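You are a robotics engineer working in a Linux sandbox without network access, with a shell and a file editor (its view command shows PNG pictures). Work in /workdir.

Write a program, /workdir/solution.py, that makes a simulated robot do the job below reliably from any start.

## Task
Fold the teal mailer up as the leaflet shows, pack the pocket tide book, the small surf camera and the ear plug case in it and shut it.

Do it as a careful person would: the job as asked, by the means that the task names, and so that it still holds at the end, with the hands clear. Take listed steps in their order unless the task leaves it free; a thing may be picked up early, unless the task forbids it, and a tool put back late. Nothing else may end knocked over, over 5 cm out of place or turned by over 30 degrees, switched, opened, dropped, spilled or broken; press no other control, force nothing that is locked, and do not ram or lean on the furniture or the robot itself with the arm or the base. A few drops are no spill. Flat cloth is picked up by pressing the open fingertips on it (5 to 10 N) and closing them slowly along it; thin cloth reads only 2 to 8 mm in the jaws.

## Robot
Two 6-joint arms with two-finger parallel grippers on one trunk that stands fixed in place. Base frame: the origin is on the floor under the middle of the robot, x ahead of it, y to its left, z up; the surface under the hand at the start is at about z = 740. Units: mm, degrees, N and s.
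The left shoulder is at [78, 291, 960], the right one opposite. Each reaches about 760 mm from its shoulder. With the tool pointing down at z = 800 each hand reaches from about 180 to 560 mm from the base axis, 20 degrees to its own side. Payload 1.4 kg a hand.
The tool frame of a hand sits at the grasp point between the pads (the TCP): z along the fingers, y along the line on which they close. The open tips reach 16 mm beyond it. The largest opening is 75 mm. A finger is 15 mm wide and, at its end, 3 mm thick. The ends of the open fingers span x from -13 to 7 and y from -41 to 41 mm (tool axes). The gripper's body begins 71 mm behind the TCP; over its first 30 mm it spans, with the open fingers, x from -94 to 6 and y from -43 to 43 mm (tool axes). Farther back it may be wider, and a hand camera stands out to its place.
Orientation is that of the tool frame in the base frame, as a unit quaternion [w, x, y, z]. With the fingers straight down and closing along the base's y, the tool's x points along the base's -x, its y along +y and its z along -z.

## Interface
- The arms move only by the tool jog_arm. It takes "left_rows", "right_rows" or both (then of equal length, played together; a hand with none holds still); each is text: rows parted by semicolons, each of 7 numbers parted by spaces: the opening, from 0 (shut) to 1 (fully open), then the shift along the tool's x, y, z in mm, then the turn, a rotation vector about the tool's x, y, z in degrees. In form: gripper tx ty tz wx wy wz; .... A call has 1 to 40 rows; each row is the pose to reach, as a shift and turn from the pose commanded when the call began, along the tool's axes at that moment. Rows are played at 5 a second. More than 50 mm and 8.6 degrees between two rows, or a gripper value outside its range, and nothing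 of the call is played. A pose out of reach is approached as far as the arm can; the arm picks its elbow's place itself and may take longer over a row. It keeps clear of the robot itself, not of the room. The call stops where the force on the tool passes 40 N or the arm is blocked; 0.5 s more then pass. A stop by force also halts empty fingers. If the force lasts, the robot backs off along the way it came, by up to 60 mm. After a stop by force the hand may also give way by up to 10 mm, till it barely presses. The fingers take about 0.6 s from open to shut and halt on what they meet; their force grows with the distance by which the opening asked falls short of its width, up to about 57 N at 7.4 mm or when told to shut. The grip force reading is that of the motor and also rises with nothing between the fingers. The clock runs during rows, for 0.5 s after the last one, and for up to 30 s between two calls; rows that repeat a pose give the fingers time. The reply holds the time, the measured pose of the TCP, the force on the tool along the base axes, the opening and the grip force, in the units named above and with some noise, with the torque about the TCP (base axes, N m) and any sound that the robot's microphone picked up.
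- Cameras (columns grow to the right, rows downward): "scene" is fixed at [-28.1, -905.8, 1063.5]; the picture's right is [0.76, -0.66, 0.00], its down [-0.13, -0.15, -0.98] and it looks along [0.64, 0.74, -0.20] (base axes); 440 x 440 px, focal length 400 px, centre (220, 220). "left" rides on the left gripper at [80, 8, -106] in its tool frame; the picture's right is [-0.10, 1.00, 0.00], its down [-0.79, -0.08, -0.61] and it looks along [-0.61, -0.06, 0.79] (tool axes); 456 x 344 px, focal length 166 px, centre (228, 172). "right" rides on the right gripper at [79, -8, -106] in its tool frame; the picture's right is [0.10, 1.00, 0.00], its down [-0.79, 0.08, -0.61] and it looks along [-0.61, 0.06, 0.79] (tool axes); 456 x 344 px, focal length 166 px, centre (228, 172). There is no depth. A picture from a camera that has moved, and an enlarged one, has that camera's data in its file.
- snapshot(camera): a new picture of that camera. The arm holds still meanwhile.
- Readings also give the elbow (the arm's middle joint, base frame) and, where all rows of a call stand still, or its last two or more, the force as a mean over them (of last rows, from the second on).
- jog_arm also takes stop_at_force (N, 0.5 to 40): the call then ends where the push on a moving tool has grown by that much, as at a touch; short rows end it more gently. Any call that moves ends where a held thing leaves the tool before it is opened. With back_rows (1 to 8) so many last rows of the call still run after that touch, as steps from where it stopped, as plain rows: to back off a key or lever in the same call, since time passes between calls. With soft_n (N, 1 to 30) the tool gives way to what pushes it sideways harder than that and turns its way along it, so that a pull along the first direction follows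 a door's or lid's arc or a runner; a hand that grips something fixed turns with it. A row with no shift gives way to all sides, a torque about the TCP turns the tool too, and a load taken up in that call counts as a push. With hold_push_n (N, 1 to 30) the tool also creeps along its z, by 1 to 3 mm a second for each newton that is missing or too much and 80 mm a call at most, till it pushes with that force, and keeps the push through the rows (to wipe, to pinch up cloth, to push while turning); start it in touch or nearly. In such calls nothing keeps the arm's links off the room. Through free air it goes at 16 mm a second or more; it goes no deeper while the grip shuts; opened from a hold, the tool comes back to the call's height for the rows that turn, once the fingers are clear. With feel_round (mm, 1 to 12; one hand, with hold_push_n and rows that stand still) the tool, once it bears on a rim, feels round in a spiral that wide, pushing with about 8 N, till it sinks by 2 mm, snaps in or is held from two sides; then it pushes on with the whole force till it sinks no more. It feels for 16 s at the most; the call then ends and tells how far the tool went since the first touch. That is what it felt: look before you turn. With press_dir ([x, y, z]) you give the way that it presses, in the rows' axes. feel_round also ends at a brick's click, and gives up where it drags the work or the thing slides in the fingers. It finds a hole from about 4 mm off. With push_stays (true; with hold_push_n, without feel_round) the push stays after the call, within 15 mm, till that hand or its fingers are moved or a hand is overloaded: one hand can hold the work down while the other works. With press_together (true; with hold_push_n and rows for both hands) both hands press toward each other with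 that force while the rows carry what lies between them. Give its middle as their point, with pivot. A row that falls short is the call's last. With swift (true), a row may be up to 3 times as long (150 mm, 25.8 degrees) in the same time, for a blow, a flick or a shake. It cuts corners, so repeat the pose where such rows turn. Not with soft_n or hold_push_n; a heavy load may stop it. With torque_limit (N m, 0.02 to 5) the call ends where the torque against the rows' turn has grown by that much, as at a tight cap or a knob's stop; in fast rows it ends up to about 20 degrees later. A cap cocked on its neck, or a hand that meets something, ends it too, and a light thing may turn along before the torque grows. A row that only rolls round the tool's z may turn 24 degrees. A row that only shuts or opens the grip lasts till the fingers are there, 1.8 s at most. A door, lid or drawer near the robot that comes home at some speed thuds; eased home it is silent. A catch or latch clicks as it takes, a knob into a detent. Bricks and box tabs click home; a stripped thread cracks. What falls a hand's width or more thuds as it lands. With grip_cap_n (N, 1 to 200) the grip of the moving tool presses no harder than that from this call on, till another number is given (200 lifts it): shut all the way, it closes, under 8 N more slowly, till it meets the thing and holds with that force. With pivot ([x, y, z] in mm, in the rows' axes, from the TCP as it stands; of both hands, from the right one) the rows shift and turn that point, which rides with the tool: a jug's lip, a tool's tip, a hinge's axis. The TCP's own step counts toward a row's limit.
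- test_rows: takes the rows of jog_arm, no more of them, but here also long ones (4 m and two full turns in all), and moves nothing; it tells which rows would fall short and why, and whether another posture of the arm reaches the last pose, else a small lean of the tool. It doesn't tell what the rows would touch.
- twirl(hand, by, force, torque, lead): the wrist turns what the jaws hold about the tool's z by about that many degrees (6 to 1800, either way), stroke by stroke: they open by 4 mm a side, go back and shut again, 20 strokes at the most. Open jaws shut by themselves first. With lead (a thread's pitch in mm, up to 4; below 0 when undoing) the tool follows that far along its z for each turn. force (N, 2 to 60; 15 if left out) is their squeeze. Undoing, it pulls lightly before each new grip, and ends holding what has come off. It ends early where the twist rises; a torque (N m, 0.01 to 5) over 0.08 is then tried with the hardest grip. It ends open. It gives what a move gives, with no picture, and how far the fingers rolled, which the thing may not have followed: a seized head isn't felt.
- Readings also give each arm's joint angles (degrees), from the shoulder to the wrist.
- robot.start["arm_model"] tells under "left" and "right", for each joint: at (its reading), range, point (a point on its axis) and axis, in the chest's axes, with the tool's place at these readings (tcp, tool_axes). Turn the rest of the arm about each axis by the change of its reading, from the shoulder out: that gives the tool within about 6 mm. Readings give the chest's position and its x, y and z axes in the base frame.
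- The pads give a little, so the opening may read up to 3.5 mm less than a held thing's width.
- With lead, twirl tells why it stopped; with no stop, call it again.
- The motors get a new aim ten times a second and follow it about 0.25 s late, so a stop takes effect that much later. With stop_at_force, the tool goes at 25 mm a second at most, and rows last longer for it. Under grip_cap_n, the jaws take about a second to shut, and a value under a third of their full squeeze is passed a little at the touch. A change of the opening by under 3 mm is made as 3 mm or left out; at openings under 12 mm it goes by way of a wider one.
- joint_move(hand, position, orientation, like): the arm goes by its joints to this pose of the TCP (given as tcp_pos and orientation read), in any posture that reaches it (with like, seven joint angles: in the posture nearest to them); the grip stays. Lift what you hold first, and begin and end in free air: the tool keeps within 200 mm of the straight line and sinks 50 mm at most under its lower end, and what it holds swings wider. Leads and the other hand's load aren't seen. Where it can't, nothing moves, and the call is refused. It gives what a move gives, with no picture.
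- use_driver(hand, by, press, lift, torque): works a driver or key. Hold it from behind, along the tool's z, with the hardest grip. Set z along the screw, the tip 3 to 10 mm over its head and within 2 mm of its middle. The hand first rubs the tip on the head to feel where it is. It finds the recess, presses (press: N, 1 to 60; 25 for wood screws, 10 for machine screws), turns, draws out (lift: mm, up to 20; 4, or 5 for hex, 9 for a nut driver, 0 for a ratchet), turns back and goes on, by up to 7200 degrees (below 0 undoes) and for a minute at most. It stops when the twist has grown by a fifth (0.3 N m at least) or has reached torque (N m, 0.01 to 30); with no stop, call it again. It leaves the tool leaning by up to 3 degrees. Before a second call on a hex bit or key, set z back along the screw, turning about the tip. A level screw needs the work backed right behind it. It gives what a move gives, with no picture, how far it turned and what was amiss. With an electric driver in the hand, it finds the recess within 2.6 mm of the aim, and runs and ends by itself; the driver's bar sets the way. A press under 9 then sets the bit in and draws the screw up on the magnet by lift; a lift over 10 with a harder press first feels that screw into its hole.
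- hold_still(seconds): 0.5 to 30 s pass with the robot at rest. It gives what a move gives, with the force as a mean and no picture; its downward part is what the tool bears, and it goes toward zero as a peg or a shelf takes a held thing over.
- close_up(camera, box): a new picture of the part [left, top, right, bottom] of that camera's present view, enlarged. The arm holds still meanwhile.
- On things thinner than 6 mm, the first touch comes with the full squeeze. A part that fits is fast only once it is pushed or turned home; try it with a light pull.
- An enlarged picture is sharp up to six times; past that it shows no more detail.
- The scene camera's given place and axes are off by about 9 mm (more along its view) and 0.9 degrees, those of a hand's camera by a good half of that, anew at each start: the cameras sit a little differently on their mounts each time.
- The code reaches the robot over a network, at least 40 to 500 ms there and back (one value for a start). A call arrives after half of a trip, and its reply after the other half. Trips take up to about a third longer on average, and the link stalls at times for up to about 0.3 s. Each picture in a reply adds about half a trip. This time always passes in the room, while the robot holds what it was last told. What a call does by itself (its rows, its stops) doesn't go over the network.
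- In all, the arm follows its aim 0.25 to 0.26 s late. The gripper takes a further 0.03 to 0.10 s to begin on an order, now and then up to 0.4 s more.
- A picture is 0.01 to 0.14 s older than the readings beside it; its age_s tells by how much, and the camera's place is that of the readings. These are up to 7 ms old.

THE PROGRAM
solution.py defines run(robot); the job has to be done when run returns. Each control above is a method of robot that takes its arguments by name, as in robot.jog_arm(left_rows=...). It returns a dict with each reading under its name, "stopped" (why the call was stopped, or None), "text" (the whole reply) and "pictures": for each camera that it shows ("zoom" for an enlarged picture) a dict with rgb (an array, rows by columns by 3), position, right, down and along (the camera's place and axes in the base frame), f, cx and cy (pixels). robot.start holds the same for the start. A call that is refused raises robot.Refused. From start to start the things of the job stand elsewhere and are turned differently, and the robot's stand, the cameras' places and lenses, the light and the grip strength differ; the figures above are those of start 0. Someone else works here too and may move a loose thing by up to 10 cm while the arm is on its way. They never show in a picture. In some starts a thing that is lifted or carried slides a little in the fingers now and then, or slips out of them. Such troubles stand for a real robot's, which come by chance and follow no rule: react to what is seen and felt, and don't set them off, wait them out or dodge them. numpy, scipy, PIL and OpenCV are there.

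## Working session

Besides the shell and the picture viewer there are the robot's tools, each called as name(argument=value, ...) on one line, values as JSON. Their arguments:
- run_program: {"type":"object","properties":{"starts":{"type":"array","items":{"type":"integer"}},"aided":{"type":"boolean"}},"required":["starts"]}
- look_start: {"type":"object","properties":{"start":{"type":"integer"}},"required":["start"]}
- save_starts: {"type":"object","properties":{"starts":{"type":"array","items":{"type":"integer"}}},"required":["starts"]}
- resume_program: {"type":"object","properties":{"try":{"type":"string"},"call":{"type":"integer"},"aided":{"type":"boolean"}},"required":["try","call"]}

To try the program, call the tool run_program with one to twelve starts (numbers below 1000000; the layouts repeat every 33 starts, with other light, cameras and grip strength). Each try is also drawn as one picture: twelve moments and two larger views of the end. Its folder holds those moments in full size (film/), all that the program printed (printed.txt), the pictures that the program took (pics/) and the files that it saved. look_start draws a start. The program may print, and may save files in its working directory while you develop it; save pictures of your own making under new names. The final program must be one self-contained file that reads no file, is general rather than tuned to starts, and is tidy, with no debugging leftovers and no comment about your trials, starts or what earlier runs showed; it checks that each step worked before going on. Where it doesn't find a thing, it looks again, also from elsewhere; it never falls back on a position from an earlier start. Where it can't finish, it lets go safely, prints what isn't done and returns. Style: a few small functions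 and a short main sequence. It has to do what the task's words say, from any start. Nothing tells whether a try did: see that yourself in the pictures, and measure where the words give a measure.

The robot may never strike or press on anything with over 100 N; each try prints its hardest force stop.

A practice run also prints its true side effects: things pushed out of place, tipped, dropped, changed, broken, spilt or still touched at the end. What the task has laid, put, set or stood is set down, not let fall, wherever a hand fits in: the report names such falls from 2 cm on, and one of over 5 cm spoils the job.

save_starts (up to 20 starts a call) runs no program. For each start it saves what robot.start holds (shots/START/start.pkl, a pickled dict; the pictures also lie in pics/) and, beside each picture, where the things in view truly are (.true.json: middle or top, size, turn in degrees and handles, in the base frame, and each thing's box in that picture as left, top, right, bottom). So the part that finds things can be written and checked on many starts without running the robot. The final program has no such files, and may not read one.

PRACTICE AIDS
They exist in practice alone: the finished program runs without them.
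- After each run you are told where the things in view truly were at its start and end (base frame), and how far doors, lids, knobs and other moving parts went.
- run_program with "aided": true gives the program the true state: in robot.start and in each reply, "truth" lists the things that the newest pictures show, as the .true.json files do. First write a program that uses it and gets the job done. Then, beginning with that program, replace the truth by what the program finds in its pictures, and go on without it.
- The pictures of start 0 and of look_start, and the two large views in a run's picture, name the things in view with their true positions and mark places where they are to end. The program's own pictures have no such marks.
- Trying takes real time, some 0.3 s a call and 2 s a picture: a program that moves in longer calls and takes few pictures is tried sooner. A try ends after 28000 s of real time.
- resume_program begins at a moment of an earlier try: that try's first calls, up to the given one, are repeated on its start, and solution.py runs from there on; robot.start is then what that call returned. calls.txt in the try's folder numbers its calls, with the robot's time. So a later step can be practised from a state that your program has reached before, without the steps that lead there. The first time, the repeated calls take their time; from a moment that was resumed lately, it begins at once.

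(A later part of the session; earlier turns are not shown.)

run_program(starts=[435,455,460,454,397,408,405,417], aided=true)

```text
start 435: the program ran to its end; ended at 1459 s after 867 calls; force stops 0; side effects: none; picture: runs/140_start435/film.png
truly, at the start (base frame, mm): teal mailer middle [321.0, 35.0, 741.0], turned -76.0 degrees; pocket tide book middle [402.0, 311.0, 748.0], turned -6.0 degrees; teal mailer inside top [325.0, 36.0, 743.0], turned -76.0 degrees; small surf camera middle [285.0, -328.0, 752.0], turned -20.0 degrees; ear plug case middle [293.0, 347.0, 749.0], turned 110.0 degrees; teal mailer right front ear middle [265.0, -93.0, 741.0], turned to -0.0 degrees (shut 90.0, open 0.0); teal mailer front wall middle [238.0, 15.0, 741.0], turned to 0.0 degrees (shut 90.0, open 0.0); teal mailer right outer wall middle [350.0, -84.0, 741.0], turned to -0.0 degrees (shut 90.0, open 0.0); teal mailer right wall top middle [358.0, -118.0, 741.0], turned to 0.0 degrees (shut 90.0, open 0.0); teal mailer right inner wall middle [366.0, -152.0, 741.0], turned to 0.0 degrees (shut 90.0, open 0.0); teal mailer right back ear middle [429.0, -54.0, 741.0], turned to 0.0 degrees (shut 90.0, open 0.0); teal mailer back wall middle [404.0, 55.0, 741.0], turned to -0.0 degrees (shut 90.0, open 0.0); teal mailer left front ear middle [213.0, 123.0, 741.0], turned to -0.0 degrees (shut 90.0, open 0.0); teal mailer left wall top middle [284.0, 188.0, 741.0], turned to 0.0 degrees (shut 90.0, open 0.0); teal mailer left inner wall middle [276.0, 221.0, 741.0], turned to 0.0 degrees (shut 90.0, open 0.0); teal mailer left outer wall middle [292.0, 154.0, 741.0], turned to -0.0 degrees (shut 90.0, open 0.0)
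truly, at the end (base frame, mm): teal mailer middle [457.0, 90.0, 741.0], turned -94.0 degrees; teal mailer inside top [461.0, 90.0, 743.0], turned -94.0 degrees; small surf camera middle [437.0, 115.0, 755.0], turned -94.0 degrees; teal mailer left wall top middle [462.0, 178.0, 805.0], turned to 90.2 degrees (shut 90.0, open 0.0); teal mailer left front ear middle [432.0, 180.0, 772.0], turned to 89.5 degrees (shut 90.0, open 0.0); teal mailer left outer wall middle [463.0, 181.0, 773.0], turned to 89.6 degrees (shut 90.0, open 0.0); teal mailer left inner wall middle [462.0, 174.0, 774.0], turned to 89.1 degrees (shut 90.0, open 0.0); teal mailer left lid wing middle [463.0, 166.0, 779.0], turned to 97.8 degrees (shut 90.0, open 0.0); leaflet middle [574.0, -303.0, 873.0], turned -76.0 degrees; teal mailer left back ear middle [492.0, 176.0, 771.0], turned to 89.5 degrees (shut 90.0, open 0.0); teal mailer front wall middle [402.0, 94.0, 773.0], turned to 89.2 degrees (shut 90.0, open 0.0); teal mailer tuck flap middle [405.0, 94.0, 772.0], turned to 88.3 degrees (shut 90.0, open 0.0); teal mailer lid middle [457.0, 90.0, 802.0], turned to 91.3 degrees (shut 90.0, open 0.0); teal mailer back wall middle [510.0, 87.0, 773.0], turned to 91.2 degrees (shut 90.0, open 0.0); teal mailer right wall top middle [451.0, 3.0, 805.0], turned to 89.1 degrees (shut 90.0, open 0.0); teal mailer right front ear middle [420.0, 5.0, 772.0], turned to 89.5 degrees (shut 90.0, open 0.0)
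truly, parts that move: teal mailer right front ear turns from 90 (shut) to 0 (open) degrees: -0 at the start, -9.9 to 151 on the way, 89.5 at the end; teal mailer front wall turns from 90 (shut) to 0 (open) degrees: 0 at the start, 0 to 140.9 on the way, 89.2 at the end; teal mailer right outer wall turns from 90 (shut) to 0 (open) degrees: -0 at the start, -0 to 90.4 on the way, 89.6 at the end; teal mailer right wall top turns from 90 (shut) to 0 (open) degrees: 0 at the start, -0.1 to 98.2 on the way, 89.1 at the end; teal mailer right inner wall turns from 90 (shut) to 0 (open) degrees: 0 at the start, 0 to 110.4 on the way, 90.3 at the end; teal mailer right back ear turns from 90 (shut) to 0 (open) degrees: 0 at the start, -37 to 151.8 on the way, 89.5 at the end; teal mailer back wall turns from 90 (shut) to 0 (open) degrees: -0 at the start, -0.1 to 149.2 on the way, 91.2 at the end; teal mailer left front ear turns from 90 (shut) to 0 (open) degrees: -0 at the start, -9.9 to 156.3 on the way, 89.5 at the end
The mailer is folded, packed and shut.

start 455: the program ran to its end; ended at 1914 s after 910 calls; force stops 0; side effects: none; picture: runs/140_start455/film.png
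truly, at the start (base frame, mm): teal mailer middle [424.0, 158.0, 741.0], turned -13.0 degrees; pocket tide book middle [355.0, 539.0, 748.0], turned -66.0 degrees; teal mailer inside top [425.0, 162.0, 743.0], turned -13.0 degrees; small surf camera middle [410.0, -32.0, 752.0], turned -55.0 degrees; ear plug case middle [310.0, 417.0, 749.0], turned 170.0 degrees; teal mailer left front ear middle [297.0, 101.0, 741.0], turned to -0.0 degrees (shut 90.0, open 0.0); teal mailer left lid wing middle [362.0, 346.0, 741.0], turned to 0.0 degrees (shut 90.0, open 0.0); teal mailer left back ear middle [335.0, 265.0, 741.0], turned to 0.0 degrees (shut 90.0, open 0.0); teal mailer left inner wall middle [237.0, 201.0, 741.0], turned to 0.0 degrees (shut 90.0, open 0.0); teal mailer front wall middle [405.0, 75.0, 741.0], turned to 0.0 degrees (shut 90.0, open 0.0); teal mailer left wall top middle [271.0, 193.0, 741.0], turned to 0.0 degrees (shut 90.0, open 0.0); teal mailer left outer wall middle [305.0, 186.0, 741.0], turned to -0.0 degrees (shut 90.0, open 0.0); teal mailer lid middle [462.0, 323.0, 741.0], turned to -0.0 degrees (shut 90.0, open 0.0); teal mailer back wall middle [443.0, 242.0, 741.0], turned to -0.0 degrees (shut 90.0, open 0.0); teal mailer tuck flap middle [480.0, 402.0, 741.0], turned to -0.0 degrees (shut 90.0, open 0.0); teal mailer right front ear middle [514.0, 51.0, 741.0], turned to -0.0 degrees (shut 90.0, open 0.0)
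truly, at the end (base frame, mm): teal mailer middle [464.0, 120.0, 741.0], turned -93.0 degrees; teal mailer inside top [468.0, 120.0, 743.0], turned -93.0 degrees; small surf camera middle [445.0, 149.0, 755.0], turned -92.0 degrees; teal mailer left wall top middle [469.0, 208.0, 805.0], turned to 90.3 degrees (shut 90.0, open 0.0); teal mailer left front ear middle [438.0, 209.0, 772.0], turned to 89.5 degrees (shut 90.0, open 0.0); teal mailer left outer wall middle [469.0, 211.0, 773.0], turned to 89.6 degrees (shut 90.0, open 0.0); teal mailer left inner wall middle [469.0, 204.0, 774.0], turned to 89.0 degrees (shut 90.0, open 0.0); leaflet middle [610.0, -371.0, 873.0], turned -80.0 degrees; teal mailer left back ear middle [498.0, 206.0, 771.0], turned to 89.5 degrees (shut 90.0, open 0.0); teal mailer front wall middle [410.0, 123.0, 773.0], turned to 89.2 degrees (shut 90.0, open 0.0); teal mailer tuck flap middle [413.0, 123.0, 772.0], turned to 88.2 degrees (shut 90.0, open 0.0); teal mailer lid middle [464.0, 120.0, 802.0], turned to 91.3 degrees (shut 90.0, open 0.0); teal mailer back wall middle [517.0, 117.0, 773.0], turned to 91.2 degrees (shut 90.0, open 0.0); teal mailer right wall top middle [459.0, 32.0, 805.0], turned to 85.1 degrees (shut 90.0, open 0.0); teal mailer right front ear middle [429.0, 34.0, 772.0], turned to 89.5 degrees (shut 90.0, open 0.0); teal mailer right lid wing middle [461.0, 45.0, 779.0], turned to 100.1 degrees (shut 90.0, open 0.0)
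truly, parts that move: teal mailer left front ear turns from 90 (shut) to 0 (open) degrees: -0 at the start, -12.3 to 156.3 on the way, 89.5 at the end; teal mailer left lid wing turns from 90 (shut) to 0 (open) degrees: 0 at the start, 0 to 168.2 on the way, 99.5 at the end; teal mailer left back ear turns from 90 (shut) to 0 (open) degrees: 0 at the start, -52 to 166.9 on the way, 89.5 at the end; teal mailer left inner wall turns from 90 (shut) to 0 (open) degrees: 0 at the start, -0.1 to 99.4 on the way, 89 at the end; teal mailer front wall turns from 90 (shut) to 0 (open) degrees: 0 at the start, 0 to 142.3 on the way, 89.2 at the end; teal mailer left wall top turns from 90 (shut) to 0 (open) degrees: 0 at the start, 0 to 99 on the way, 90.3 at the end; teal mailer left outer wall turns from 90 (shut) to 0 (open) degrees: -0 at the start, -0 to 90.5 on the way, 89.6 at the end; teal mailer lid turns from 90 (shut) to 0 (open) degrees: -0 at the start, -12 to 91.4 on the way, 91.3 at the end
The mailer is folded, packed and shut.

start 460: the program ran to its end; ended at 1593 s after 948 calls; force stops 0; side effects: none; picture: runs/140_start460/film.png
truly, at the start (base frame, mm): teal mailer middle [493.0, -45.0, 741.0], turned 3.0 degrees; pocket tide book middle [390.0, 302.0, 748.0], turned -81.0 degrees; teal mailer inside top [493.0, -41.0, 743.0], turned 3.0 degrees; small surf camera middle [265.0, -260.0, 752.0], turned 109.0 degrees; ear plug case middle [297.0, 187.0, 749.0], turned -124.0 degrees; teal mailer left wall top middle [336.0, -53.0, 741.0], turned to 0.0 degrees (shut 90.0, open 0.0); teal mailer left inner wall middle [302.0, -55.0, 741.0], turned to 0.0 degrees (shut 90.0, open 0.0); teal mailer left front ear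 middle [387.0, -135.0, 741.0], turned to -0.0 degrees (shut 90.0, open 0.0); teal mailer left outer wall middle [371.0, -51.0, 741.0], turned to -0.0 degrees (shut 90.0, open 0.0); teal mailer left lid wing middle [382.0, 119.0, 741.0], turned to 0.0 degrees (shut 90.0, open 0.0); teal mailer left back ear middle [378.0, 33.0, 741.0], turned to 0.0 degrees (shut 90.0, open 0.0); teal mailer front wall middle [498.0, -130.0, 741.0], turned to 0.0 degrees (shut 90.0, open 0.0); teal mailer tuck flap middle [480.0, 205.0, 741.0], turned to -0.0 degrees (shut 90.0, open 0.0); teal mailer lid middle [484.0, 124.0, 741.0], turned to -0.0 degrees (shut 90.0, open 0.0); teal mailer back wall middle [489.0, 41.0, 741.0], turned to -0.0 degrees (shut 90.0, open 0.0); teal mailer right front ear middle [609.0, -123.0, 741.0], turned to -0.0 degrees (shut 90.0, open 0.0)
truly, at the end (base frame, mm): teal mailer middle [464.0, 111.0, 741.0], turned -92.0 degrees; teal mailer inside top [468.0, 111.0, 743.0], turned -92.0 degrees; small surf camera middle [444.0, 136.0, 755.0], turned -91.0 degrees; teal mailer left wall top middle [467.0, 199.0, 805.0], turned to 86.5 degrees (shut 90.0, open 0.0); teal mailer left front ear middle [436.0, 199.0, 772.0], turned to 89.5 degrees (shut 90.0, open 0.0); teal mailer left outer wall middle [467.0, 202.0, 773.0], turned to 89.6 degrees (shut 90.0, open 0.0); teal mailer left inner wall middle [467.0, 195.0, 774.0], turned to 92.8 degrees (shut 90.0, open 0.0); teal mailer left lid wing middle [467.0, 188.0, 779.0], turned to 96.4 degrees (shut 90.0, open 0.0); teal mailer left back ear middle [496.0, 197.0, 771.0], turned to 89.5 degrees (shut 90.0, open 0.0); teal mailer front wall middle [409.0, 113.0, 773.0], turned to 89.3 degrees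 (shut 90.0, open 0.0); teal mailer tuck flap middle [412.0, 113.0, 772.0], turned to 88.2 degrees (shut 90.0, open 0.0); teal mailer lid middle [464.0, 111.0, 802.0], turned to 91.4 degrees (shut 90.0, open 0.0); leaflet middle [660.0, -411.0, 873.0], turned -69.0 degrees; teal mailer back wall middle [517.0, 109.0, 773.0], turned to 91.1 degrees (shut 90.0, open 0.0); teal mailer right wall top middle [461.0, 23.0, 805.0], turned to 86.7 degrees (shut 90.0, open 0.0); teal mailer right front ear middle [430.0, 24.0, 772.0], turned to 89.5 degrees (shut 90.0, open 0.0)
truly, parts that move: teal mailer left wall top turns from 90 (shut) to 0 (open) degrees: 0 at the start, 0 to 98.4 on the way, 86.5 at the end; teal mailer left inner wall turns from 90 (shut) to 0 (open) degrees: 0 at the start, 0 to 106.2 on the way, 92.8 at the end; teal mailer left front ear turns from 90 (shut) to 0 (open) degrees: -0 at the start, -8.8 to 153.1 on the way, 89.5 at the end; teal mailer left outer wall turns from 90 (shut) to 0 (open) degrees: -0 at the start, -0 to 90.4 on the way, 89.6 at the end; teal mailer left lid wing turns from 90 (shut) to 0 (open) degrees: 0 at the start, -0.2 to 164.2 on the way, 96.4 at the end; teal mailer left back ear turns from 90 (shut) to 0 (open) degrees: 0 at the start, -36.4 to 155.7 on the way, 89.5 at the end; teal mailer front wall turns from 90 (shut) to 0 (open) degrees: 0 at the start, 0 to 140.7 on the way, 89.3 at the end; teal mailer tuck flap turns from 90 (shut) to 0 (open) degrees: -0 at the start, -2.5 to 131.5 on the way, 88.2 at the end
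The mailer is folded, packed and shut.

start 454: the program ran to its end; ended at 1692 s after 863 calls; force stops 0; side effects: none; picture: runs/140_start454/film.png
truly, at the start (base frame, mm): teal mailer middle [475.0, 101.0, 741.0], turned 102.0 degrees; pocket tide book middle [485.0, 395.0, 748.0], turned -110.0 degrees; teal mailer inside top [471.0, 100.0, 743.0], turned 102.0 degrees; small surf camera middle [286.0, -301.0, 752.0], turned 168.0 degrees; ear plug case middle [242.0, 368.0, 749.0], turned -18.0 degrees; teal mailer left lid wing middle [329.0, -34.0, 741.0], turned to 0.0 degrees (shut 90.0, open 0.0); teal mailer tuck flap middle [230.0, 50.0, 741.0], turned to -0.0 degrees (shut 90.0, open 0.0); teal mailer lid middle [308.0, 67.0, 741.0], turned to -0.0 degrees (shut 90.0, open 0.0); teal mailer left back ear middle [414.0, -25.0, 741.0], turned to 0.0 degrees (shut 90.0, open 0.0); teal mailer back wall middle [391.0, 83.0, 741.0], turned to -0.0 degrees (shut 90.0, open 0.0); teal mailer right back ear middle [370.0, 193.0, 741.0], turned to 0.0 degrees (shut 90.0, open 0.0); teal mailer right lid wing middle [288.0, 167.0, 741.0], turned to 0.0 degrees (shut 90.0, open 0.0); teal mailer right wall top middle [443.0, 255.0, 741.0], turned to 0.0 degrees (shut 90.0, open 0.0); teal mailer right inner wall middle [436.0, 288.0, 741.0], turned to 0.0 degrees (shut 90.0, open 0.0); teal mailer right outer wall middle [450.0, 221.0, 741.0], turned to -0.0 degrees (shut 90.0, open 0.0); teal mailer left outer wall middle [499.0, -20.0, 741.0], turned to -0.0 degrees (shut 90.0, open 0.0)
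truly, at the end (base frame, mm): teal mailer middle [436.0, 106.0, 741.0], turned -91.0 degrees; teal mailer inside top [440.0, 106.0, 743.0], turned -91.0 degrees; small surf camera middle [415.0, 132.0, 755.0], turned 89.0 degrees; leaflet middle [509.0, -415.0, 873.0], turned -108.0 degrees; teal mailer left wall top middle [438.0, 194.0, 805.0], turned to 89.3 degrees (shut 90.0, open 0.0); teal mailer left front ear middle [407.0, 194.0, 772.0], turned to 89.5 degrees (shut 90.0, open 0.0); teal mailer left outer wall middle [438.0, 197.0, 773.0], turned to 89.6 degrees (shut 90.0, open 0.0); teal mailer left inner wall middle [438.0, 190.0, 774.0], turned to 90.0 degrees (shut 90.0, open 0.0); teal mailer left back ear middle [467.0, 193.0, 771.0], turned to 89.5 degrees (shut 90.0, open 0.0); teal mailer front wall middle [382.0, 107.0, 773.0], turned to 89.3 degrees (shut 90.0, open 0.0); teal mailer tuck flap middle [385.0, 107.0, 772.0], turned to 88.2 degrees (shut 90.0, open 0.0); teal mailer lid middle [437.0, 106.0, 802.0], turned to 91.4 degrees (shut 90.0, open 0.0); teal mailer back wall middle [490.0, 105.0, 773.0], turned to 91.1 degrees (shut 90.0, open 0.0); teal mailer right wall top middle [435.0, 18.0, 805.0], turned to 90.3 degrees (shut 90.0, open 0.0); teal mailer right front ear middle [405.0, 19.0, 772.0], turned to 89.5 degrees (shut 90.0, open 0.0); teal mailer right lid wing middle [436.0, 26.0, 779.0], turned to 89.0 degrees (shut 90.0, open 0.0)
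truly, parts that move: teal mailer left lid wing turns from 90 (shut) to 0 (open) degrees: 0 at the start, 0 to 161.5 on the way, 95.5 at the end; teal mailer tuck flap turns from 90 (shut) to 0 (open) degrees: -0 at the start, -1.9 to 136.4 on the way, 88.2 at the end; teal mailer lid turns from 90 (shut) to 0 (open) degrees: -0 at the start, -8.5 to 91.4 on the way, 91.4 at the end; teal mailer left back ear turns from 90 (shut) to 0 (open) degrees: 0 at the start, -45.9 to 161.2 on the way, 89.5 at the end; teal mailer back wall turns from 90 (shut) to 0 (open) degrees: -0 at the start, -0.1 to 151.4 on the way, 91.1 at the end; teal mailer right back ear turns from 90 (shut) to 0 (open) degrees: 0 at the start, -45.9 to 150.8 on the way, 89.5 at the end; teal mailer right lid wing turns from 90 (shut) to 0 (open) degrees: 0 at the start, -0.1 to 148 on the way, 89 at the end; teal mailer right wall top turns from 90 (shut) to 0 (open) degrees: 0 at the start, -0.1 to 99.1 on the way, 90.3 at the end
The mailer is folded, packed and shut.

start 397: the program ran to its end; ended at 1803 s after 979 calls; force stops 0; side effects: none; picture: runs/140_start397/film.png
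truly, at the start (base frame, mm): teal mailer middle [453.0, 200.0, 741.0], turned -178.0 degrees; pocket tide book middle [563.0, 454.0, 748.0], turned 177.0 degrees; teal mailer inside top [453.0, 196.0, 743.0], turned -178.0 degrees; small surf camera middle [338.0, -148.0, 752.0], turned -45.0 degrees; ear plug case middle [305.0, 400.0, 749.0], turned 51.0 degrees; teal mailer right front ear middle [339.0, 280.0, 741.0], turned to -0.0 degrees (shut 90.0, open 0.0); teal mailer right lid wing middle [357.0, 27.0, 741.0], turned to 0.0 degrees (shut 90.0, open 0.0); teal mailer right wall top middle [296.0, 195.0, 741.0], turned to 0.0 degrees (shut 90.0, open 0.0); teal mailer right inner wall middle [262.0, 193.0, 741.0], turned to 0.0 degrees (shut 90.0, open 0.0); teal mailer right outer wall middle [331.0, 196.0, 741.0], turned to -0.0 degrees (shut 90.0, open 0.0); teal mailer right back ear middle [345.0, 112.0, 741.0], turned to 0.0 degrees (shut 90.0, open 0.0); teal mailer front wall middle [450.0, 286.0, 741.0], turned to 0.0 degrees (shut 90.0, open 0.0); teal mailer lid middle [459.0, 31.0, 741.0], turned to -0.0 degrees (shut 90.0, open 0.0); teal mailer tuck flap middle [462.0, -49.0, 741.0], turned to -0.0 degrees (shut 90.0, open 0.0); teal mailer back wall middle [456.0, 115.0, 741.0], turned to -0.0 degrees (shut 90.0, open 0.0); teal mailer left front ear middle [561.0, 289.0, 741.0], turned to -0.0 degrees (shut 90.0, open 0.0)
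truly, at the end (base frame, mm): teal mailer middle [457.0, 96.0, 741.0], turned -97.0 degrees; pocket tide book middle [459.0, 52.0, 751.0], turned 176.0 degrees; teal mailer inside top [461.0, 96.0, 743.0], turned -97.0 degrees; ear plug case middle [484.0, 122.0, 752.0], turned -58.0 degrees; teal mailer left wall top middle [467.0, 183.0, 805.0], turned to 89.5 degrees (shut 90.0, open 0.0); teal mailer left outer wall middle [467.0, 187.0, 773.0], turned to 89.6 degrees (shut 90.0, open 0.0); teal mailer left inner wall middle [466.0, 180.0, 774.0], turned to 89.9 degrees (shut 90.0, open 0.0); teal mailer left lid wing middle [467.0, 173.0, 779.0], turned to 95.5 degrees (shut 90.0, open 0.0); teal mailer front wall middle [403.0, 102.0, 773.0], turned to 89.3 degrees (shut 90.0, open 0.0); teal mailer tuck flap middle [406.0, 102.0, 772.0], turned to 88.2 degrees (shut 90.0, open 0.0); teal mailer lid middle [457.0, 96.0, 802.0], turned to 91.4 degrees (shut 90.0, open 0.0); teal mailer back wall middle [510.0, 90.0, 773.0], turned to 91.1 degrees (shut 90.0, open 0.0); teal mailer right wall top middle [447.0, 9.0, 805.0], turned to 89.0 degrees (shut 90.0, open 0.0); teal mailer right lid wing middle [449.0, 19.0, 779.0], turned to 94.0 degrees (shut 90.0, open 0.0); teal mailer right inner wall middle [447.0, 13.0, 774.0], turned to 90.3 degrees (shut 90.0, open 0.0); teal mailer right outer wall middle [446.0, 6.0, 773.0], turned to 89.6 degrees (shut 90.0, open 0.0)
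truly, parts that move: teal mailer right front ear turns from 90 (shut) to 0 (open) degrees: -0 at the start, -11.9 to 154.3 on the way, 89.5 at the end; teal mailer right lid wing turns from 90 (shut) to 0 (open) degrees: 0 at the start, 0 to 158.1 on the way, 94 at the end; teal mailer right wall top turns from 90 (shut) to 0 (open) degrees: 0 at the start, 0 to 98.1 on the way, 89 at the end; teal mailer right inner wall turns from 90 (shut) to 0 (open) degrees: 0 at the start, -0.1 to 112.6 on the way, 90.3 at the end; teal mailer right outer wall turns from 90 (shut) to 0 (open) degrees: -0 at the start, -0 to 90.5 on the way, 89.6 at the end; teal mailer right back ear turns from 90 (shut) to 0 (open) degrees: 0 at the start, -32.3 to 155.1 on the way, 89.5 at the end; teal mailer front wall turns from 90 (shut) to 0 (open) degrees: 0 at the start, 0 to 142.2 on the way, 89.3 at the end; teal mailer lid turns from 90 (shut) to 0 (open) degrees: -0 at the start, -5.7 to 91.4 on the way, 91.4 at the end
The mailer is folded, packed and shut.

start 408: the program ran to its end; ended at 1875 s after 1025 calls; force stops 0; side effects: none; picture: runs/140_start408/film.png
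truly, at the start (base frame, mm): teal mailer middle [288.0, -13.0, 741.0], turned -73.0 degrees; pocket tide book middle [371.0, 309.0, 748.0], turned 151.0 degrees; teal mailer inside top [291.0, -11.0, 743.0], turned -73.0 degrees; small surf camera middle [359.0, -267.0, 752.0], turned 152.0 degrees; ear plug case middle [289.0, 400.0, 749.0], turned 84.0 degrees; teal mailer front wall middle [206.0, -38.0, 741.0], turned to 0.0 degrees (shut 90.0, open 0.0); teal mailer right front ear middle [240.0, -144.0, 741.0], turned to -0.0 degrees (shut 90.0, open 0.0); teal mailer right outer wall middle [324.0, -130.0, 741.0], turned to -0.0 degrees (shut 90.0, open 0.0); teal mailer left inner wall middle [231.0, 170.0, 741.0], turned to 0.0 degrees (shut 90.0, open 0.0); teal mailer right wall top middle [334.0, -163.0, 741.0], turned to 0.0 degrees (shut 90.0, open 0.0); teal mailer left wall top middle [241.0, 138.0, 741.0], turned to 0.0 degrees (shut 90.0, open 0.0); teal mailer left back ear middle [335.0, 119.0, 741.0], turned to 0.0 degrees (shut 90.0, open 0.0); teal mailer back wall middle [369.0, 13.0, 741.0], turned to -0.0 degrees (shut 90.0, open 0.0); teal mailer right back ear middle [401.0, -94.0, 741.0], turned to 0.0 degrees (shut 90.0, open 0.0); teal mailer right inner wall middle [344.0, -196.0, 741.0], turned to 0.0 degrees (shut 90.0, open 0.0); teal mailer left outer wall middle [251.0, 104.0, 741.0], turned to -0.0 degrees (shut 90.0, open 0.0)
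truly, at the end (base frame, mm): teal mailer middle [455.0, 89.0, 741.0], turned -96.0 degrees; teal mailer inside top [459.0, 88.0, 743.0], turned -96.0 degrees; small surf camera middle [437.0, 113.0, 755.0], turned -97.0 degrees; teal mailer left wall top middle [465.0, 176.0, 805.0], turned to 89.2 degrees (shut 90.0, open 0.0); teal mailer left front ear middle [434.0, 179.0, 772.0], turned to 89.5 degrees (shut 90.0, open 0.0); teal mailer left outer wall middle [465.0, 179.0, 773.0], turned to 89.6 degrees (shut 90.0, open 0.0); teal mailer left inner wall middle [464.0, 172.0, 774.0], turned to 90.1 degrees (shut 90.0, open 0.0); teal mailer left lid wing middle [465.0, 165.0, 779.0], turned to 97.1 degrees (shut 90.0, open 0.0); teal mailer left back ear middle [494.0, 173.0, 771.0], turned to 89.5 degrees (shut 90.0, open 0.0); leaflet middle [606.0, -425.0, 873.0], turned -86.0 degrees; teal mailer front wall middle [401.0, 95.0, 773.0], turned to 89.2 degrees (shut 90.0, open 0.0); teal mailer tuck flap middle [404.0, 95.0, 772.0], turned to 88.4 degrees (shut 90.0, open 0.0); teal mailer lid middle [455.0, 89.0, 802.0], turned to 91.2 degrees (shut 90.0, open 0.0); teal mailer back wall middle [508.0, 83.0, 773.0], turned to 91.1 degrees (shut 90.0, open 0.0); teal mailer right wall top middle [445.0, 2.0, 804.0], turned to 90.9 degrees (shut 90.0, open 0.0); teal mailer right front ear middle [415.0, 5.0, 772.0], turned to 89.5 degrees (shut 90.0, open 0.0)
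truly, parts that move: teal mailer front wall turns from 90 (shut) to 0 (open) degrees: 0 at the start, 0 to 140.8 on the way, 89.2 at the end; teal mailer right front ear turns from 90 (shut) to 0 (open) degrees: -0 at the start, -9.6 to 151.9 on the way, 89.5 at the end; teal mailer right outer wall turns from 90 (shut) to 0 (open) degrees: -0 at the start, -0 to 90.5 on the way, 89.6 at the end; teal mailer left inner wall turns from 90 (shut) to 0 (open) degrees: 0 at the start, -0.1 to 106 on the way, 90.1 at the end; teal mailer right wall top turns from 90 (shut) to 0 (open) degrees: 0 at the start, 0 to 98.5 on the way, 90.9 at the end; teal mailer left wall top turns from 90 (shut) to 0 (open) degrees: 0 at the start, -0.1 to 98.9 on the way, 89.2 at the end; teal mailer left back ear turns from 90 (shut) to 0 (open) degrees: 0 at the start, -55.6 to 172 on the way, 89.5 at the end; teal mailer back wall turns from 90 (shut) to 0 (open) degrees: -0 at the start, -0.2 to 154.1 on the way, 91.1 at the end
The mailer is folded, packed and shut.

start 405: the program ran to its end; ended at 1659 s after 845 calls; force stops 0; side effects: none; picture: runs/140_start405/film.png
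truly, at the start (base frame, mm): teal mailer middle [394.0, -67.0, 741.0], turned -76.0 degrees; pocket tide book middle [475.0, 265.0, 748.0], turned 149.0 degrees; teal mailer inside top [398.0, -66.0, 743.0], turned -76.0 degrees; small surf camera middle [335.0, -362.0, 752.0], turned -117.0 degrees; ear plug case middle [301.0, 332.0, 749.0], turned 177.0 degrees; teal mailer left front ear middle [285.0, 19.0, 741.0], turned to -0.0 degrees (shut 90.0, open 0.0); teal mailer front wall middle [312.0, -89.0, 741.0], turned to 0.0 degrees (shut 90.0, open 0.0); teal mailer left inner wall middle [347.0, 118.0, 741.0], turned to 0.0 degrees (shut 90.0, open 0.0); teal mailer left wall top middle [355.0, 85.0, 741.0], turned to 0.0 degrees (shut 90.0, open 0.0); teal mailer left outer wall middle [364.0, 51.0, 741.0], turned to -0.0 degrees (shut 90.0, open 0.0); teal mailer right front ear middle [341.0, -196.0, 741.0], turned to -0.0 degrees (shut 90.0, open 0.0); teal mailer left back ear middle [448.0, 61.0, 741.0], turned to 0.0 degrees (shut 90.0, open 0.0); teal mailer right outer wall middle [425.0, -186.0, 741.0], turned to -0.0 degrees (shut 90.0, open 0.0); teal mailer right wall top middle [434.0, -220.0, 741.0], turned to 0.0 degrees (shut 90.0, open 0.0); teal mailer back wall middle [477.0, -46.0, 741.0], turned to -0.0 degrees (shut 90.0, open 0.0); teal mailer right inner wall middle [442.0, -253.0, 741.0], turned to 0.0 degrees (shut 90.0, open 0.0)
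truly, at the end (base frame, mm): teal mailer middle [439.0, 99.0, 741.0], turned -91.0 degrees; teal mailer inside top [443.0, 98.0, 743.0], turned -91.0 degrees; small surf camera middle [420.0, 122.0, 755.0], turned -90.0 degrees; teal mailer left wall top middle [441.0, 186.0, 805.0], turned to 90.1 degrees (shut 90.0, open 0.0); teal mailer left front ear middle [410.0, 187.0, 772.0], turned to 89.5 degrees (shut 90.0, open 0.0); teal mailer left outer wall middle [441.0, 190.0, 773.0], turned to 89.6 degrees (shut 90.0, open 0.0); teal mailer left inner wall middle [441.0, 182.0, 774.0], turned to 89.2 degrees (shut 90.0, open 0.0); teal mailer left back ear middle [470.0, 186.0, 771.0], turned to 89.5 degrees (shut 90.0, open 0.0); leaflet middle [592.0, -446.0, 873.0], turned -88.0 degrees; teal mailer front wall middle [385.0, 100.0, 773.0], turned to 89.3 degrees (shut 90.0, open 0.0); teal mailer tuck flap middle [388.0, 99.0, 772.0], turned to 88.2 degrees (shut 90.0, open 0.0); teal mailer lid middle [440.0, 99.0, 802.0], turned to 91.4 degrees (shut 90.0, open 0.0); teal mailer back wall middle [493.0, 98.0, 773.0], turned to 91.1 degrees (shut 90.0, open 0.0); teal mailer right wall top middle [438.0, 11.0, 805.0], turned to 89.4 degrees (shut 90.0, open 0.0); teal mailer right front ear middle [407.0, 11.0, 772.0], turned to 89.5 degrees (shut 90.0, open 0.0); teal mailer right lid wing middle [439.0, 19.0, 779.0], turned to 89.1 degrees (shut 90.0, open 0.0)
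truly, parts that move: teal mailer left front ear turns from 90 (shut) to 0 (open) degrees: -0 at the start, -12.2 to 155.9 on the way, 89.5 at the end; teal mailer front wall turns from 90 (shut) to 0 (open) degrees: 0 at the start, 0 to 142 on the way, 89.3 at the end; teal mailer left inner wall turns from 90 (shut) to 0 (open) degrees: 0 at the start, 0 to 104.1 on the way, 89.2 at the end; teal mailer left wall top turns from 90 (shut) to 0 (open) degrees: 0 at the start, -0.1 to 98.9 on the way, 90.1 at the end; teal mailer left outer wall turns from 90 (shut) to 0 (open) degrees: -0 at the start, -0 to 90.5 on the way, 89.6 at the end; teal mailer right front ear turns from 90 (shut) to 0 (open) degrees: -0 at the start, -12.2 to 151.5 on the way, 89.5 at the end; teal mailer left back ear turns from 90 (shut) to 0 (open) degrees: 0 at the start, -52.8 to 171.5 on the way, 89.5 at the end; teal mailer right outer wall turns from 90 (shut) to 0 (open) degrees: -0 at the start, -0 to 90.4 on the way, 89.6 at the end
The mailer is folded, packed and shut.

start 417: the program ran to its end; ended at 1316 s after 790 calls; force stops 0; side effects: none; picture: runs/140_start417/film.png
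truly, at the start (base frame, mm): teal mailer middle [506.0, 23.0, 741.0], turned 28.0 degrees; pocket tide book middle [522.0, 325.0, 748.0], turned 86.0 degrees; teal mailer inside top [504.0, 27.0, 743.0], turned 28.0 degrees; small surf camera middle [462.0, -305.0, 752.0], turned -48.0 degrees; ear plug case middle [272.0, 409.0, 749.0], turned -27.0 degrees; teal mailer left inner wall middle [337.0, -66.0, 741.0], turned to 0.0 degrees (shut 90.0, open 0.0); teal mailer left wall top middle [367.0, -50.0, 741.0], turned to 0.0 degrees (shut 90.0, open 0.0); teal mailer left outer wall middle [398.0, -34.0, 741.0], turned to -0.0 degrees (shut 90.0, open 0.0); teal mailer left front ear middle [447.0, -103.0, 741.0], turned to -0.0 degrees (shut 90.0, open 0.0); teal mailer left back ear middle [369.0, 45.0, 741.0], turned to 0.0 degrees (shut 90.0, open 0.0); teal mailer tuck flap middle [390.0, 244.0, 741.0], turned to -0.0 degrees (shut 90.0, open 0.0); teal mailer left lid wing middle [336.0, 125.0, 741.0], turned to 0.0 degrees (shut 90.0, open 0.0); teal mailer lid middle [427.0, 173.0, 741.0], turned to -0.0 degrees (shut 90.0, open 0.0); teal mailer front wall middle [546.0, -52.0, 741.0], turned to 0.0 degrees (shut 90.0, open 0.0); teal mailer back wall middle [466.0, 99.0, 741.0], turned to -0.0 degrees (shut 90.0, open 0.0); teal mailer right lid wing middle [518.0, 221.0, 741.0], turned to 0.0 degrees (shut 90.0, open 0.0)
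truly, at the end (base frame, mm): teal mailer middle [446.0, 108.0, 741.0], turned -91.0 degrees; teal mailer inside top [450.0, 108.0, 743.0], turned -91.0 degrees; small surf camera middle [424.0, 134.0, 755.0], turned -90.0 degrees; teal mailer left wall top middle [447.0, 196.0, 805.0], turned to 87.9 degrees (shut 90.0, open 0.0); teal mailer left front ear middle [416.0, 196.0, 772.0], turned to 89.5 degrees (shut 90.0, open 0.0); teal mailer left outer wall middle [447.0, 199.0, 773.0], turned to 89.6 degrees (shut 90.0, open 0.0); teal mailer left inner wall middle [447.0, 192.0, 774.0], turned to 91.5 degrees (shut 90.0, open 0.0); teal mailer left back ear middle [477.0, 195.0, 771.0], turned to 89.5 degrees (shut 90.0, open 0.0); teal mailer front wall middle [391.0, 109.0, 773.0], turned to 89.2 degrees (shut 90.0, open 0.0); teal mailer tuck flap middle [394.0, 109.0, 772.0], turned to 88.2 degrees (shut 90.0, open 0.0); teal mailer lid middle [446.0, 108.0, 802.0], turned to 91.4 degrees (shut 90.0, open 0.0); teal mailer back wall middle [499.0, 107.0, 773.0], turned to 91.1 degrees (shut 90.0, open 0.0); leaflet middle [680.0, -366.0, 873.0], turned -81.0 degrees; teal mailer right wall top middle [444.0, 20.0, 805.0], turned to 84.2 degrees (shut 90.0, open 0.0); teal mailer right lid wing middle [446.0, 31.0, 779.0], turned to 97.2 degrees (shut 90.0, open 0.0); teal mailer right front ear middle [414.0, 21.0, 772.0], turned to 89.5 degrees (shut 90.0, open 0.0)
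truly, parts that move: teal mailer left inner wall turns from 90 (shut) to 0 (open) degrees: 0 at the start, -0.1 to 111.9 on the way, 91.5 at the end; teal mailer left wall top turns from 90 (shut) to 0 (open) degrees: 0 at the start, 0 to 99.1 on the way, 87.9 at the end; teal mailer left outer wall turns from 90 (shut) to 0 (open) degrees: -0 at the start, -0 to 90.4 on the way, 89.6 at the end; teal mailer left front ear turns from 90 (shut) to 0 (open) degrees: -0 at the start, -9.4 to 156.8 on the way, 89.5 at the end; teal mailer left back ear turns from 90 (shut) to 0 (open) degrees: 0 at the start, -47.8 to 159.9 on the way, 89.5 at the end; teal mailer tuck flap turns from 90 (shut) to 0 (open) degrees: -0 at the start, -1.1 to 127.5 on the way, 88.2 at the end; teal mailer left lid wing turns from 90 (shut) to 0 (open) degrees: 0 at the start, 0 to 159.8 on the way, 94.1 at the end; teal mailer lid turns from 90 (shut) to 0 (open) degrees: -0 at the start, -9.8 to 91.4 on the way, 91.4 at the end
The mailer is folded, packed and shut.
```

```bash
cd /workdir; cat dev/lf.sh; dev/lf.sh 140 | head -150
```

```text
#!/bin/sh
# lf.sh RUN: the leaflet's story in a dev run
for d in /workdir/runs/$1_*; do s=${d##*start}; echo "== ${d##*/} L$((s%33)) vias $(grep -c '  via' $d/log.txt)"; awk '/^.stage/{st=$2} /  stand|  off|  hook|TROUBLE|AGAIN|^stroke/{print substr($0,1,120)} /leant/{match($0,/the [a-z]* [a-z ]*leant[^|]*/); print "   st" st, substr($0,RSTART,RLENGTH)}' $d/log.txt; done
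== 140_start397 L1 vias 0
  stand [540.  -98.   14.8] 0.52
  stand [575.  -84.   10.4] 0.45
stroke [ 443.8  211.8 -176.5] [ 405.   135.  -126.5]
stroke [ 421.   130.3 -128.1] [405. 135.   0.]
stroke [414.2  80.9 -23.7] [400.  80.   0.]
stroke [413.2  60.2 -12.1] [400.  80.   0.]
TROUBLE facing the book was not between the jaws
AGAIN packing the book
  stand [606.  -74.    6.2] 0.69
  off [37.4  5.7  0. ] [66.  24.  -8.6]
  hook left 35 170 -15 145 [-66. -24.   0.]
AGAIN putting the leaflet back
  stand [ 546.  -114.    14.8] 0.71
  off [  6. -16.   0.] [  6. -16.   0.]
== 140_start405 L9 vias 0
  stand [ 499.  -219.     0.8] 0.60
  stand [ 538.  -213.    -4.2] 0.65
stroke [399.8 -67.1 -75.8] [405. 135.   0.]
stroke [418.6  96.3 -18.5] [400.  80.   0.]
  stand [ 541.  -210.    -4.8] 0.70
  off [21.2  1.4  0. ] [42.   9.  -5.6]
  hook right 35 140 0 215 [-42.  -9.   0.]
AGAIN putting the leaflet back
  stand [ 490.  -246.     2.6] 0.59
  off [ -2.5 -24.1   0. ] [ -9.  -27.    1.8]
== 140_start408 L12 vias 0
  stand [ 490.  -212.     6.2] 0.51
TROUBLE set_aside stopped in row 10 (right hand): the held thing left the tool; the commanded pose is now the measured o
AGAIN setting the camera aside
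  stand [ 549.  -200.    -1.8] 0.49
stroke [284.   -6.2 -72. ] [405. 135.  -0.]
stroke [423.6  88.6 -21.4] [400.  80.   0.]
stroke [418.5  68.1  -7.9] [400.  80.   0.]
AGAIN folding the left ears
AGAIN folding the tuck flap
  stand [ 545. -198.   -1.] 0.49
  off [29.1  2.1  0. ] [55.  14.  -7.2]
  hook right 35 110 0 180 [-55. -14.   0.]
AGAIN putting the leaflet back
  stand [ 498.  -212.     3.8] 0.57
  off [-0.5 -4.3  0. ] [ 8.   0.  -2.4]
== 140_start417 L21 vias 0
  stand [ 546.  -189.     7.4] 0.47
stroke [508.4  12.   26.6] [400.  80.   0.]
  stand [ 546.  -187.     7.2] 0.59
  off [-0.7  1.6  0. ] [ 0.   2.  -0.2]
== 140_start435 L6 vias 0
  stand [ 435.  -106.    17.8] 0.61
  stand [565.  -57.    0.6] 0.55
stroke [315.4  42.8 -74.4] [405. 135.  -0.]
stroke [420.2  88.9 -20. ] [400.  80.   0.]
  stand [575. -75.   1.] 0.73
  off [83.5 -3.5  0. ] [140.   31.  -16.8]
  hook left 25 170 -15 145 [-140.  -31.    0.]
AGAIN putting the leaflet back
  stand [ 441.  -132.    18.8] 0.65
  off [  9.  -23.4   0. ] [  6. -26.   1.]
  hook left 0 170 15 145 [-6. 26.  0.]
AGAIN putting the leaflet back
  stand [ 423.  -112.    16.4] 0.76
  off [-16.3  -9.5   0. ] [-12.   -6.   -1.4]
== 140_start454 L25 vias 0
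  stand [ 474.  -176.   -17.6] 0.41
  stand [ 562.  -197.   -28.4] 0.47
stroke [484.   93.1 100.3] [405.  135.    4.8]
stroke [394.8 102.5  19.1] [400.  80.   0.]
  stand [ 561.  -196.   -27.8] 0.42
  off [ 46.7 -19.5   0. ] [ 87.  -20.  -10.2]
  hook right 55 110 0 0 [-87.  20.   0.]
AGAIN putting the leaflet back
  stand [ 482.  -193.   -17.6] 0.43
  off [  8. -17.   0.] [  8. -17.   0.]
== 140_start455 L26 vias 0
  stand [ 463.  -181.     8.8] 0.58
  stand [ 559.  -160.    -3.2] 0.57
stroke [427.7 147.6 -13.9] [400.  80.  -0.]
AGAIN folding the right ears
AGAIN folding the right ears
  stand [ 568.  -153.    -4.6] 0.72
  off [56.8  6.4  0. ] [105.   28.  -13.4]
  hook left 40 110 -15 145 [-105.  -28.    0.]
AGAIN putting the leaflet back
  stand [ 471. -196.    8.] 0.71
  off [  5.3 -16.6   0. ] [  8.  -15.   -0.8]
== 140_start460 L31 vias 1
  stand [ 463. -242.   15.] 0.48
  stand [ 515. -227.    8.] 0.58
stroke [482.7 -52.1   2.7] [400.  80.   0.]
stroke [435.4  43.8   0.9] [400.  80.   0.]
stroke [430.2  57.    0.2] [400.  80.   0.]
  stand [ 546.  -208.     4.4] 0.63
  off [47.4 12.   0. ] [ 83.   34.  -10.6]
  hook right 30 110 0 180 [-83. -34.   0.]
AGAIN putting the leaflet back
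  stand [ 470.  -268.    15.8] 0.55
  off [  9.5 -24.1   0. ] [  7.  -26.    0.8]
  hook left 0 170 0 215 [-7. 26.  0.]
AGAIN putting the leaflet back
  stand [ 448.  -261.    29.8] 0.49
  off [26.7 21.9  0. ] [-15.  -19.   14.8]
  hook left 0 140 15 215 [15. 19.  0.]
AGAIN putting the leaflet back
  stand [ 486. -255.   24.] 0.48
  off [49.6 10.6  0. ] [ 23. -13.   9.]
  hook left 0 140 15 215 [-23.  13.   0.]
AGAIN putting the leaflet back
  stand [ 483. -266.   20.] 0.51
  off [ 35.2 -11.4   0. ] [ 20. -24.   5.]
```

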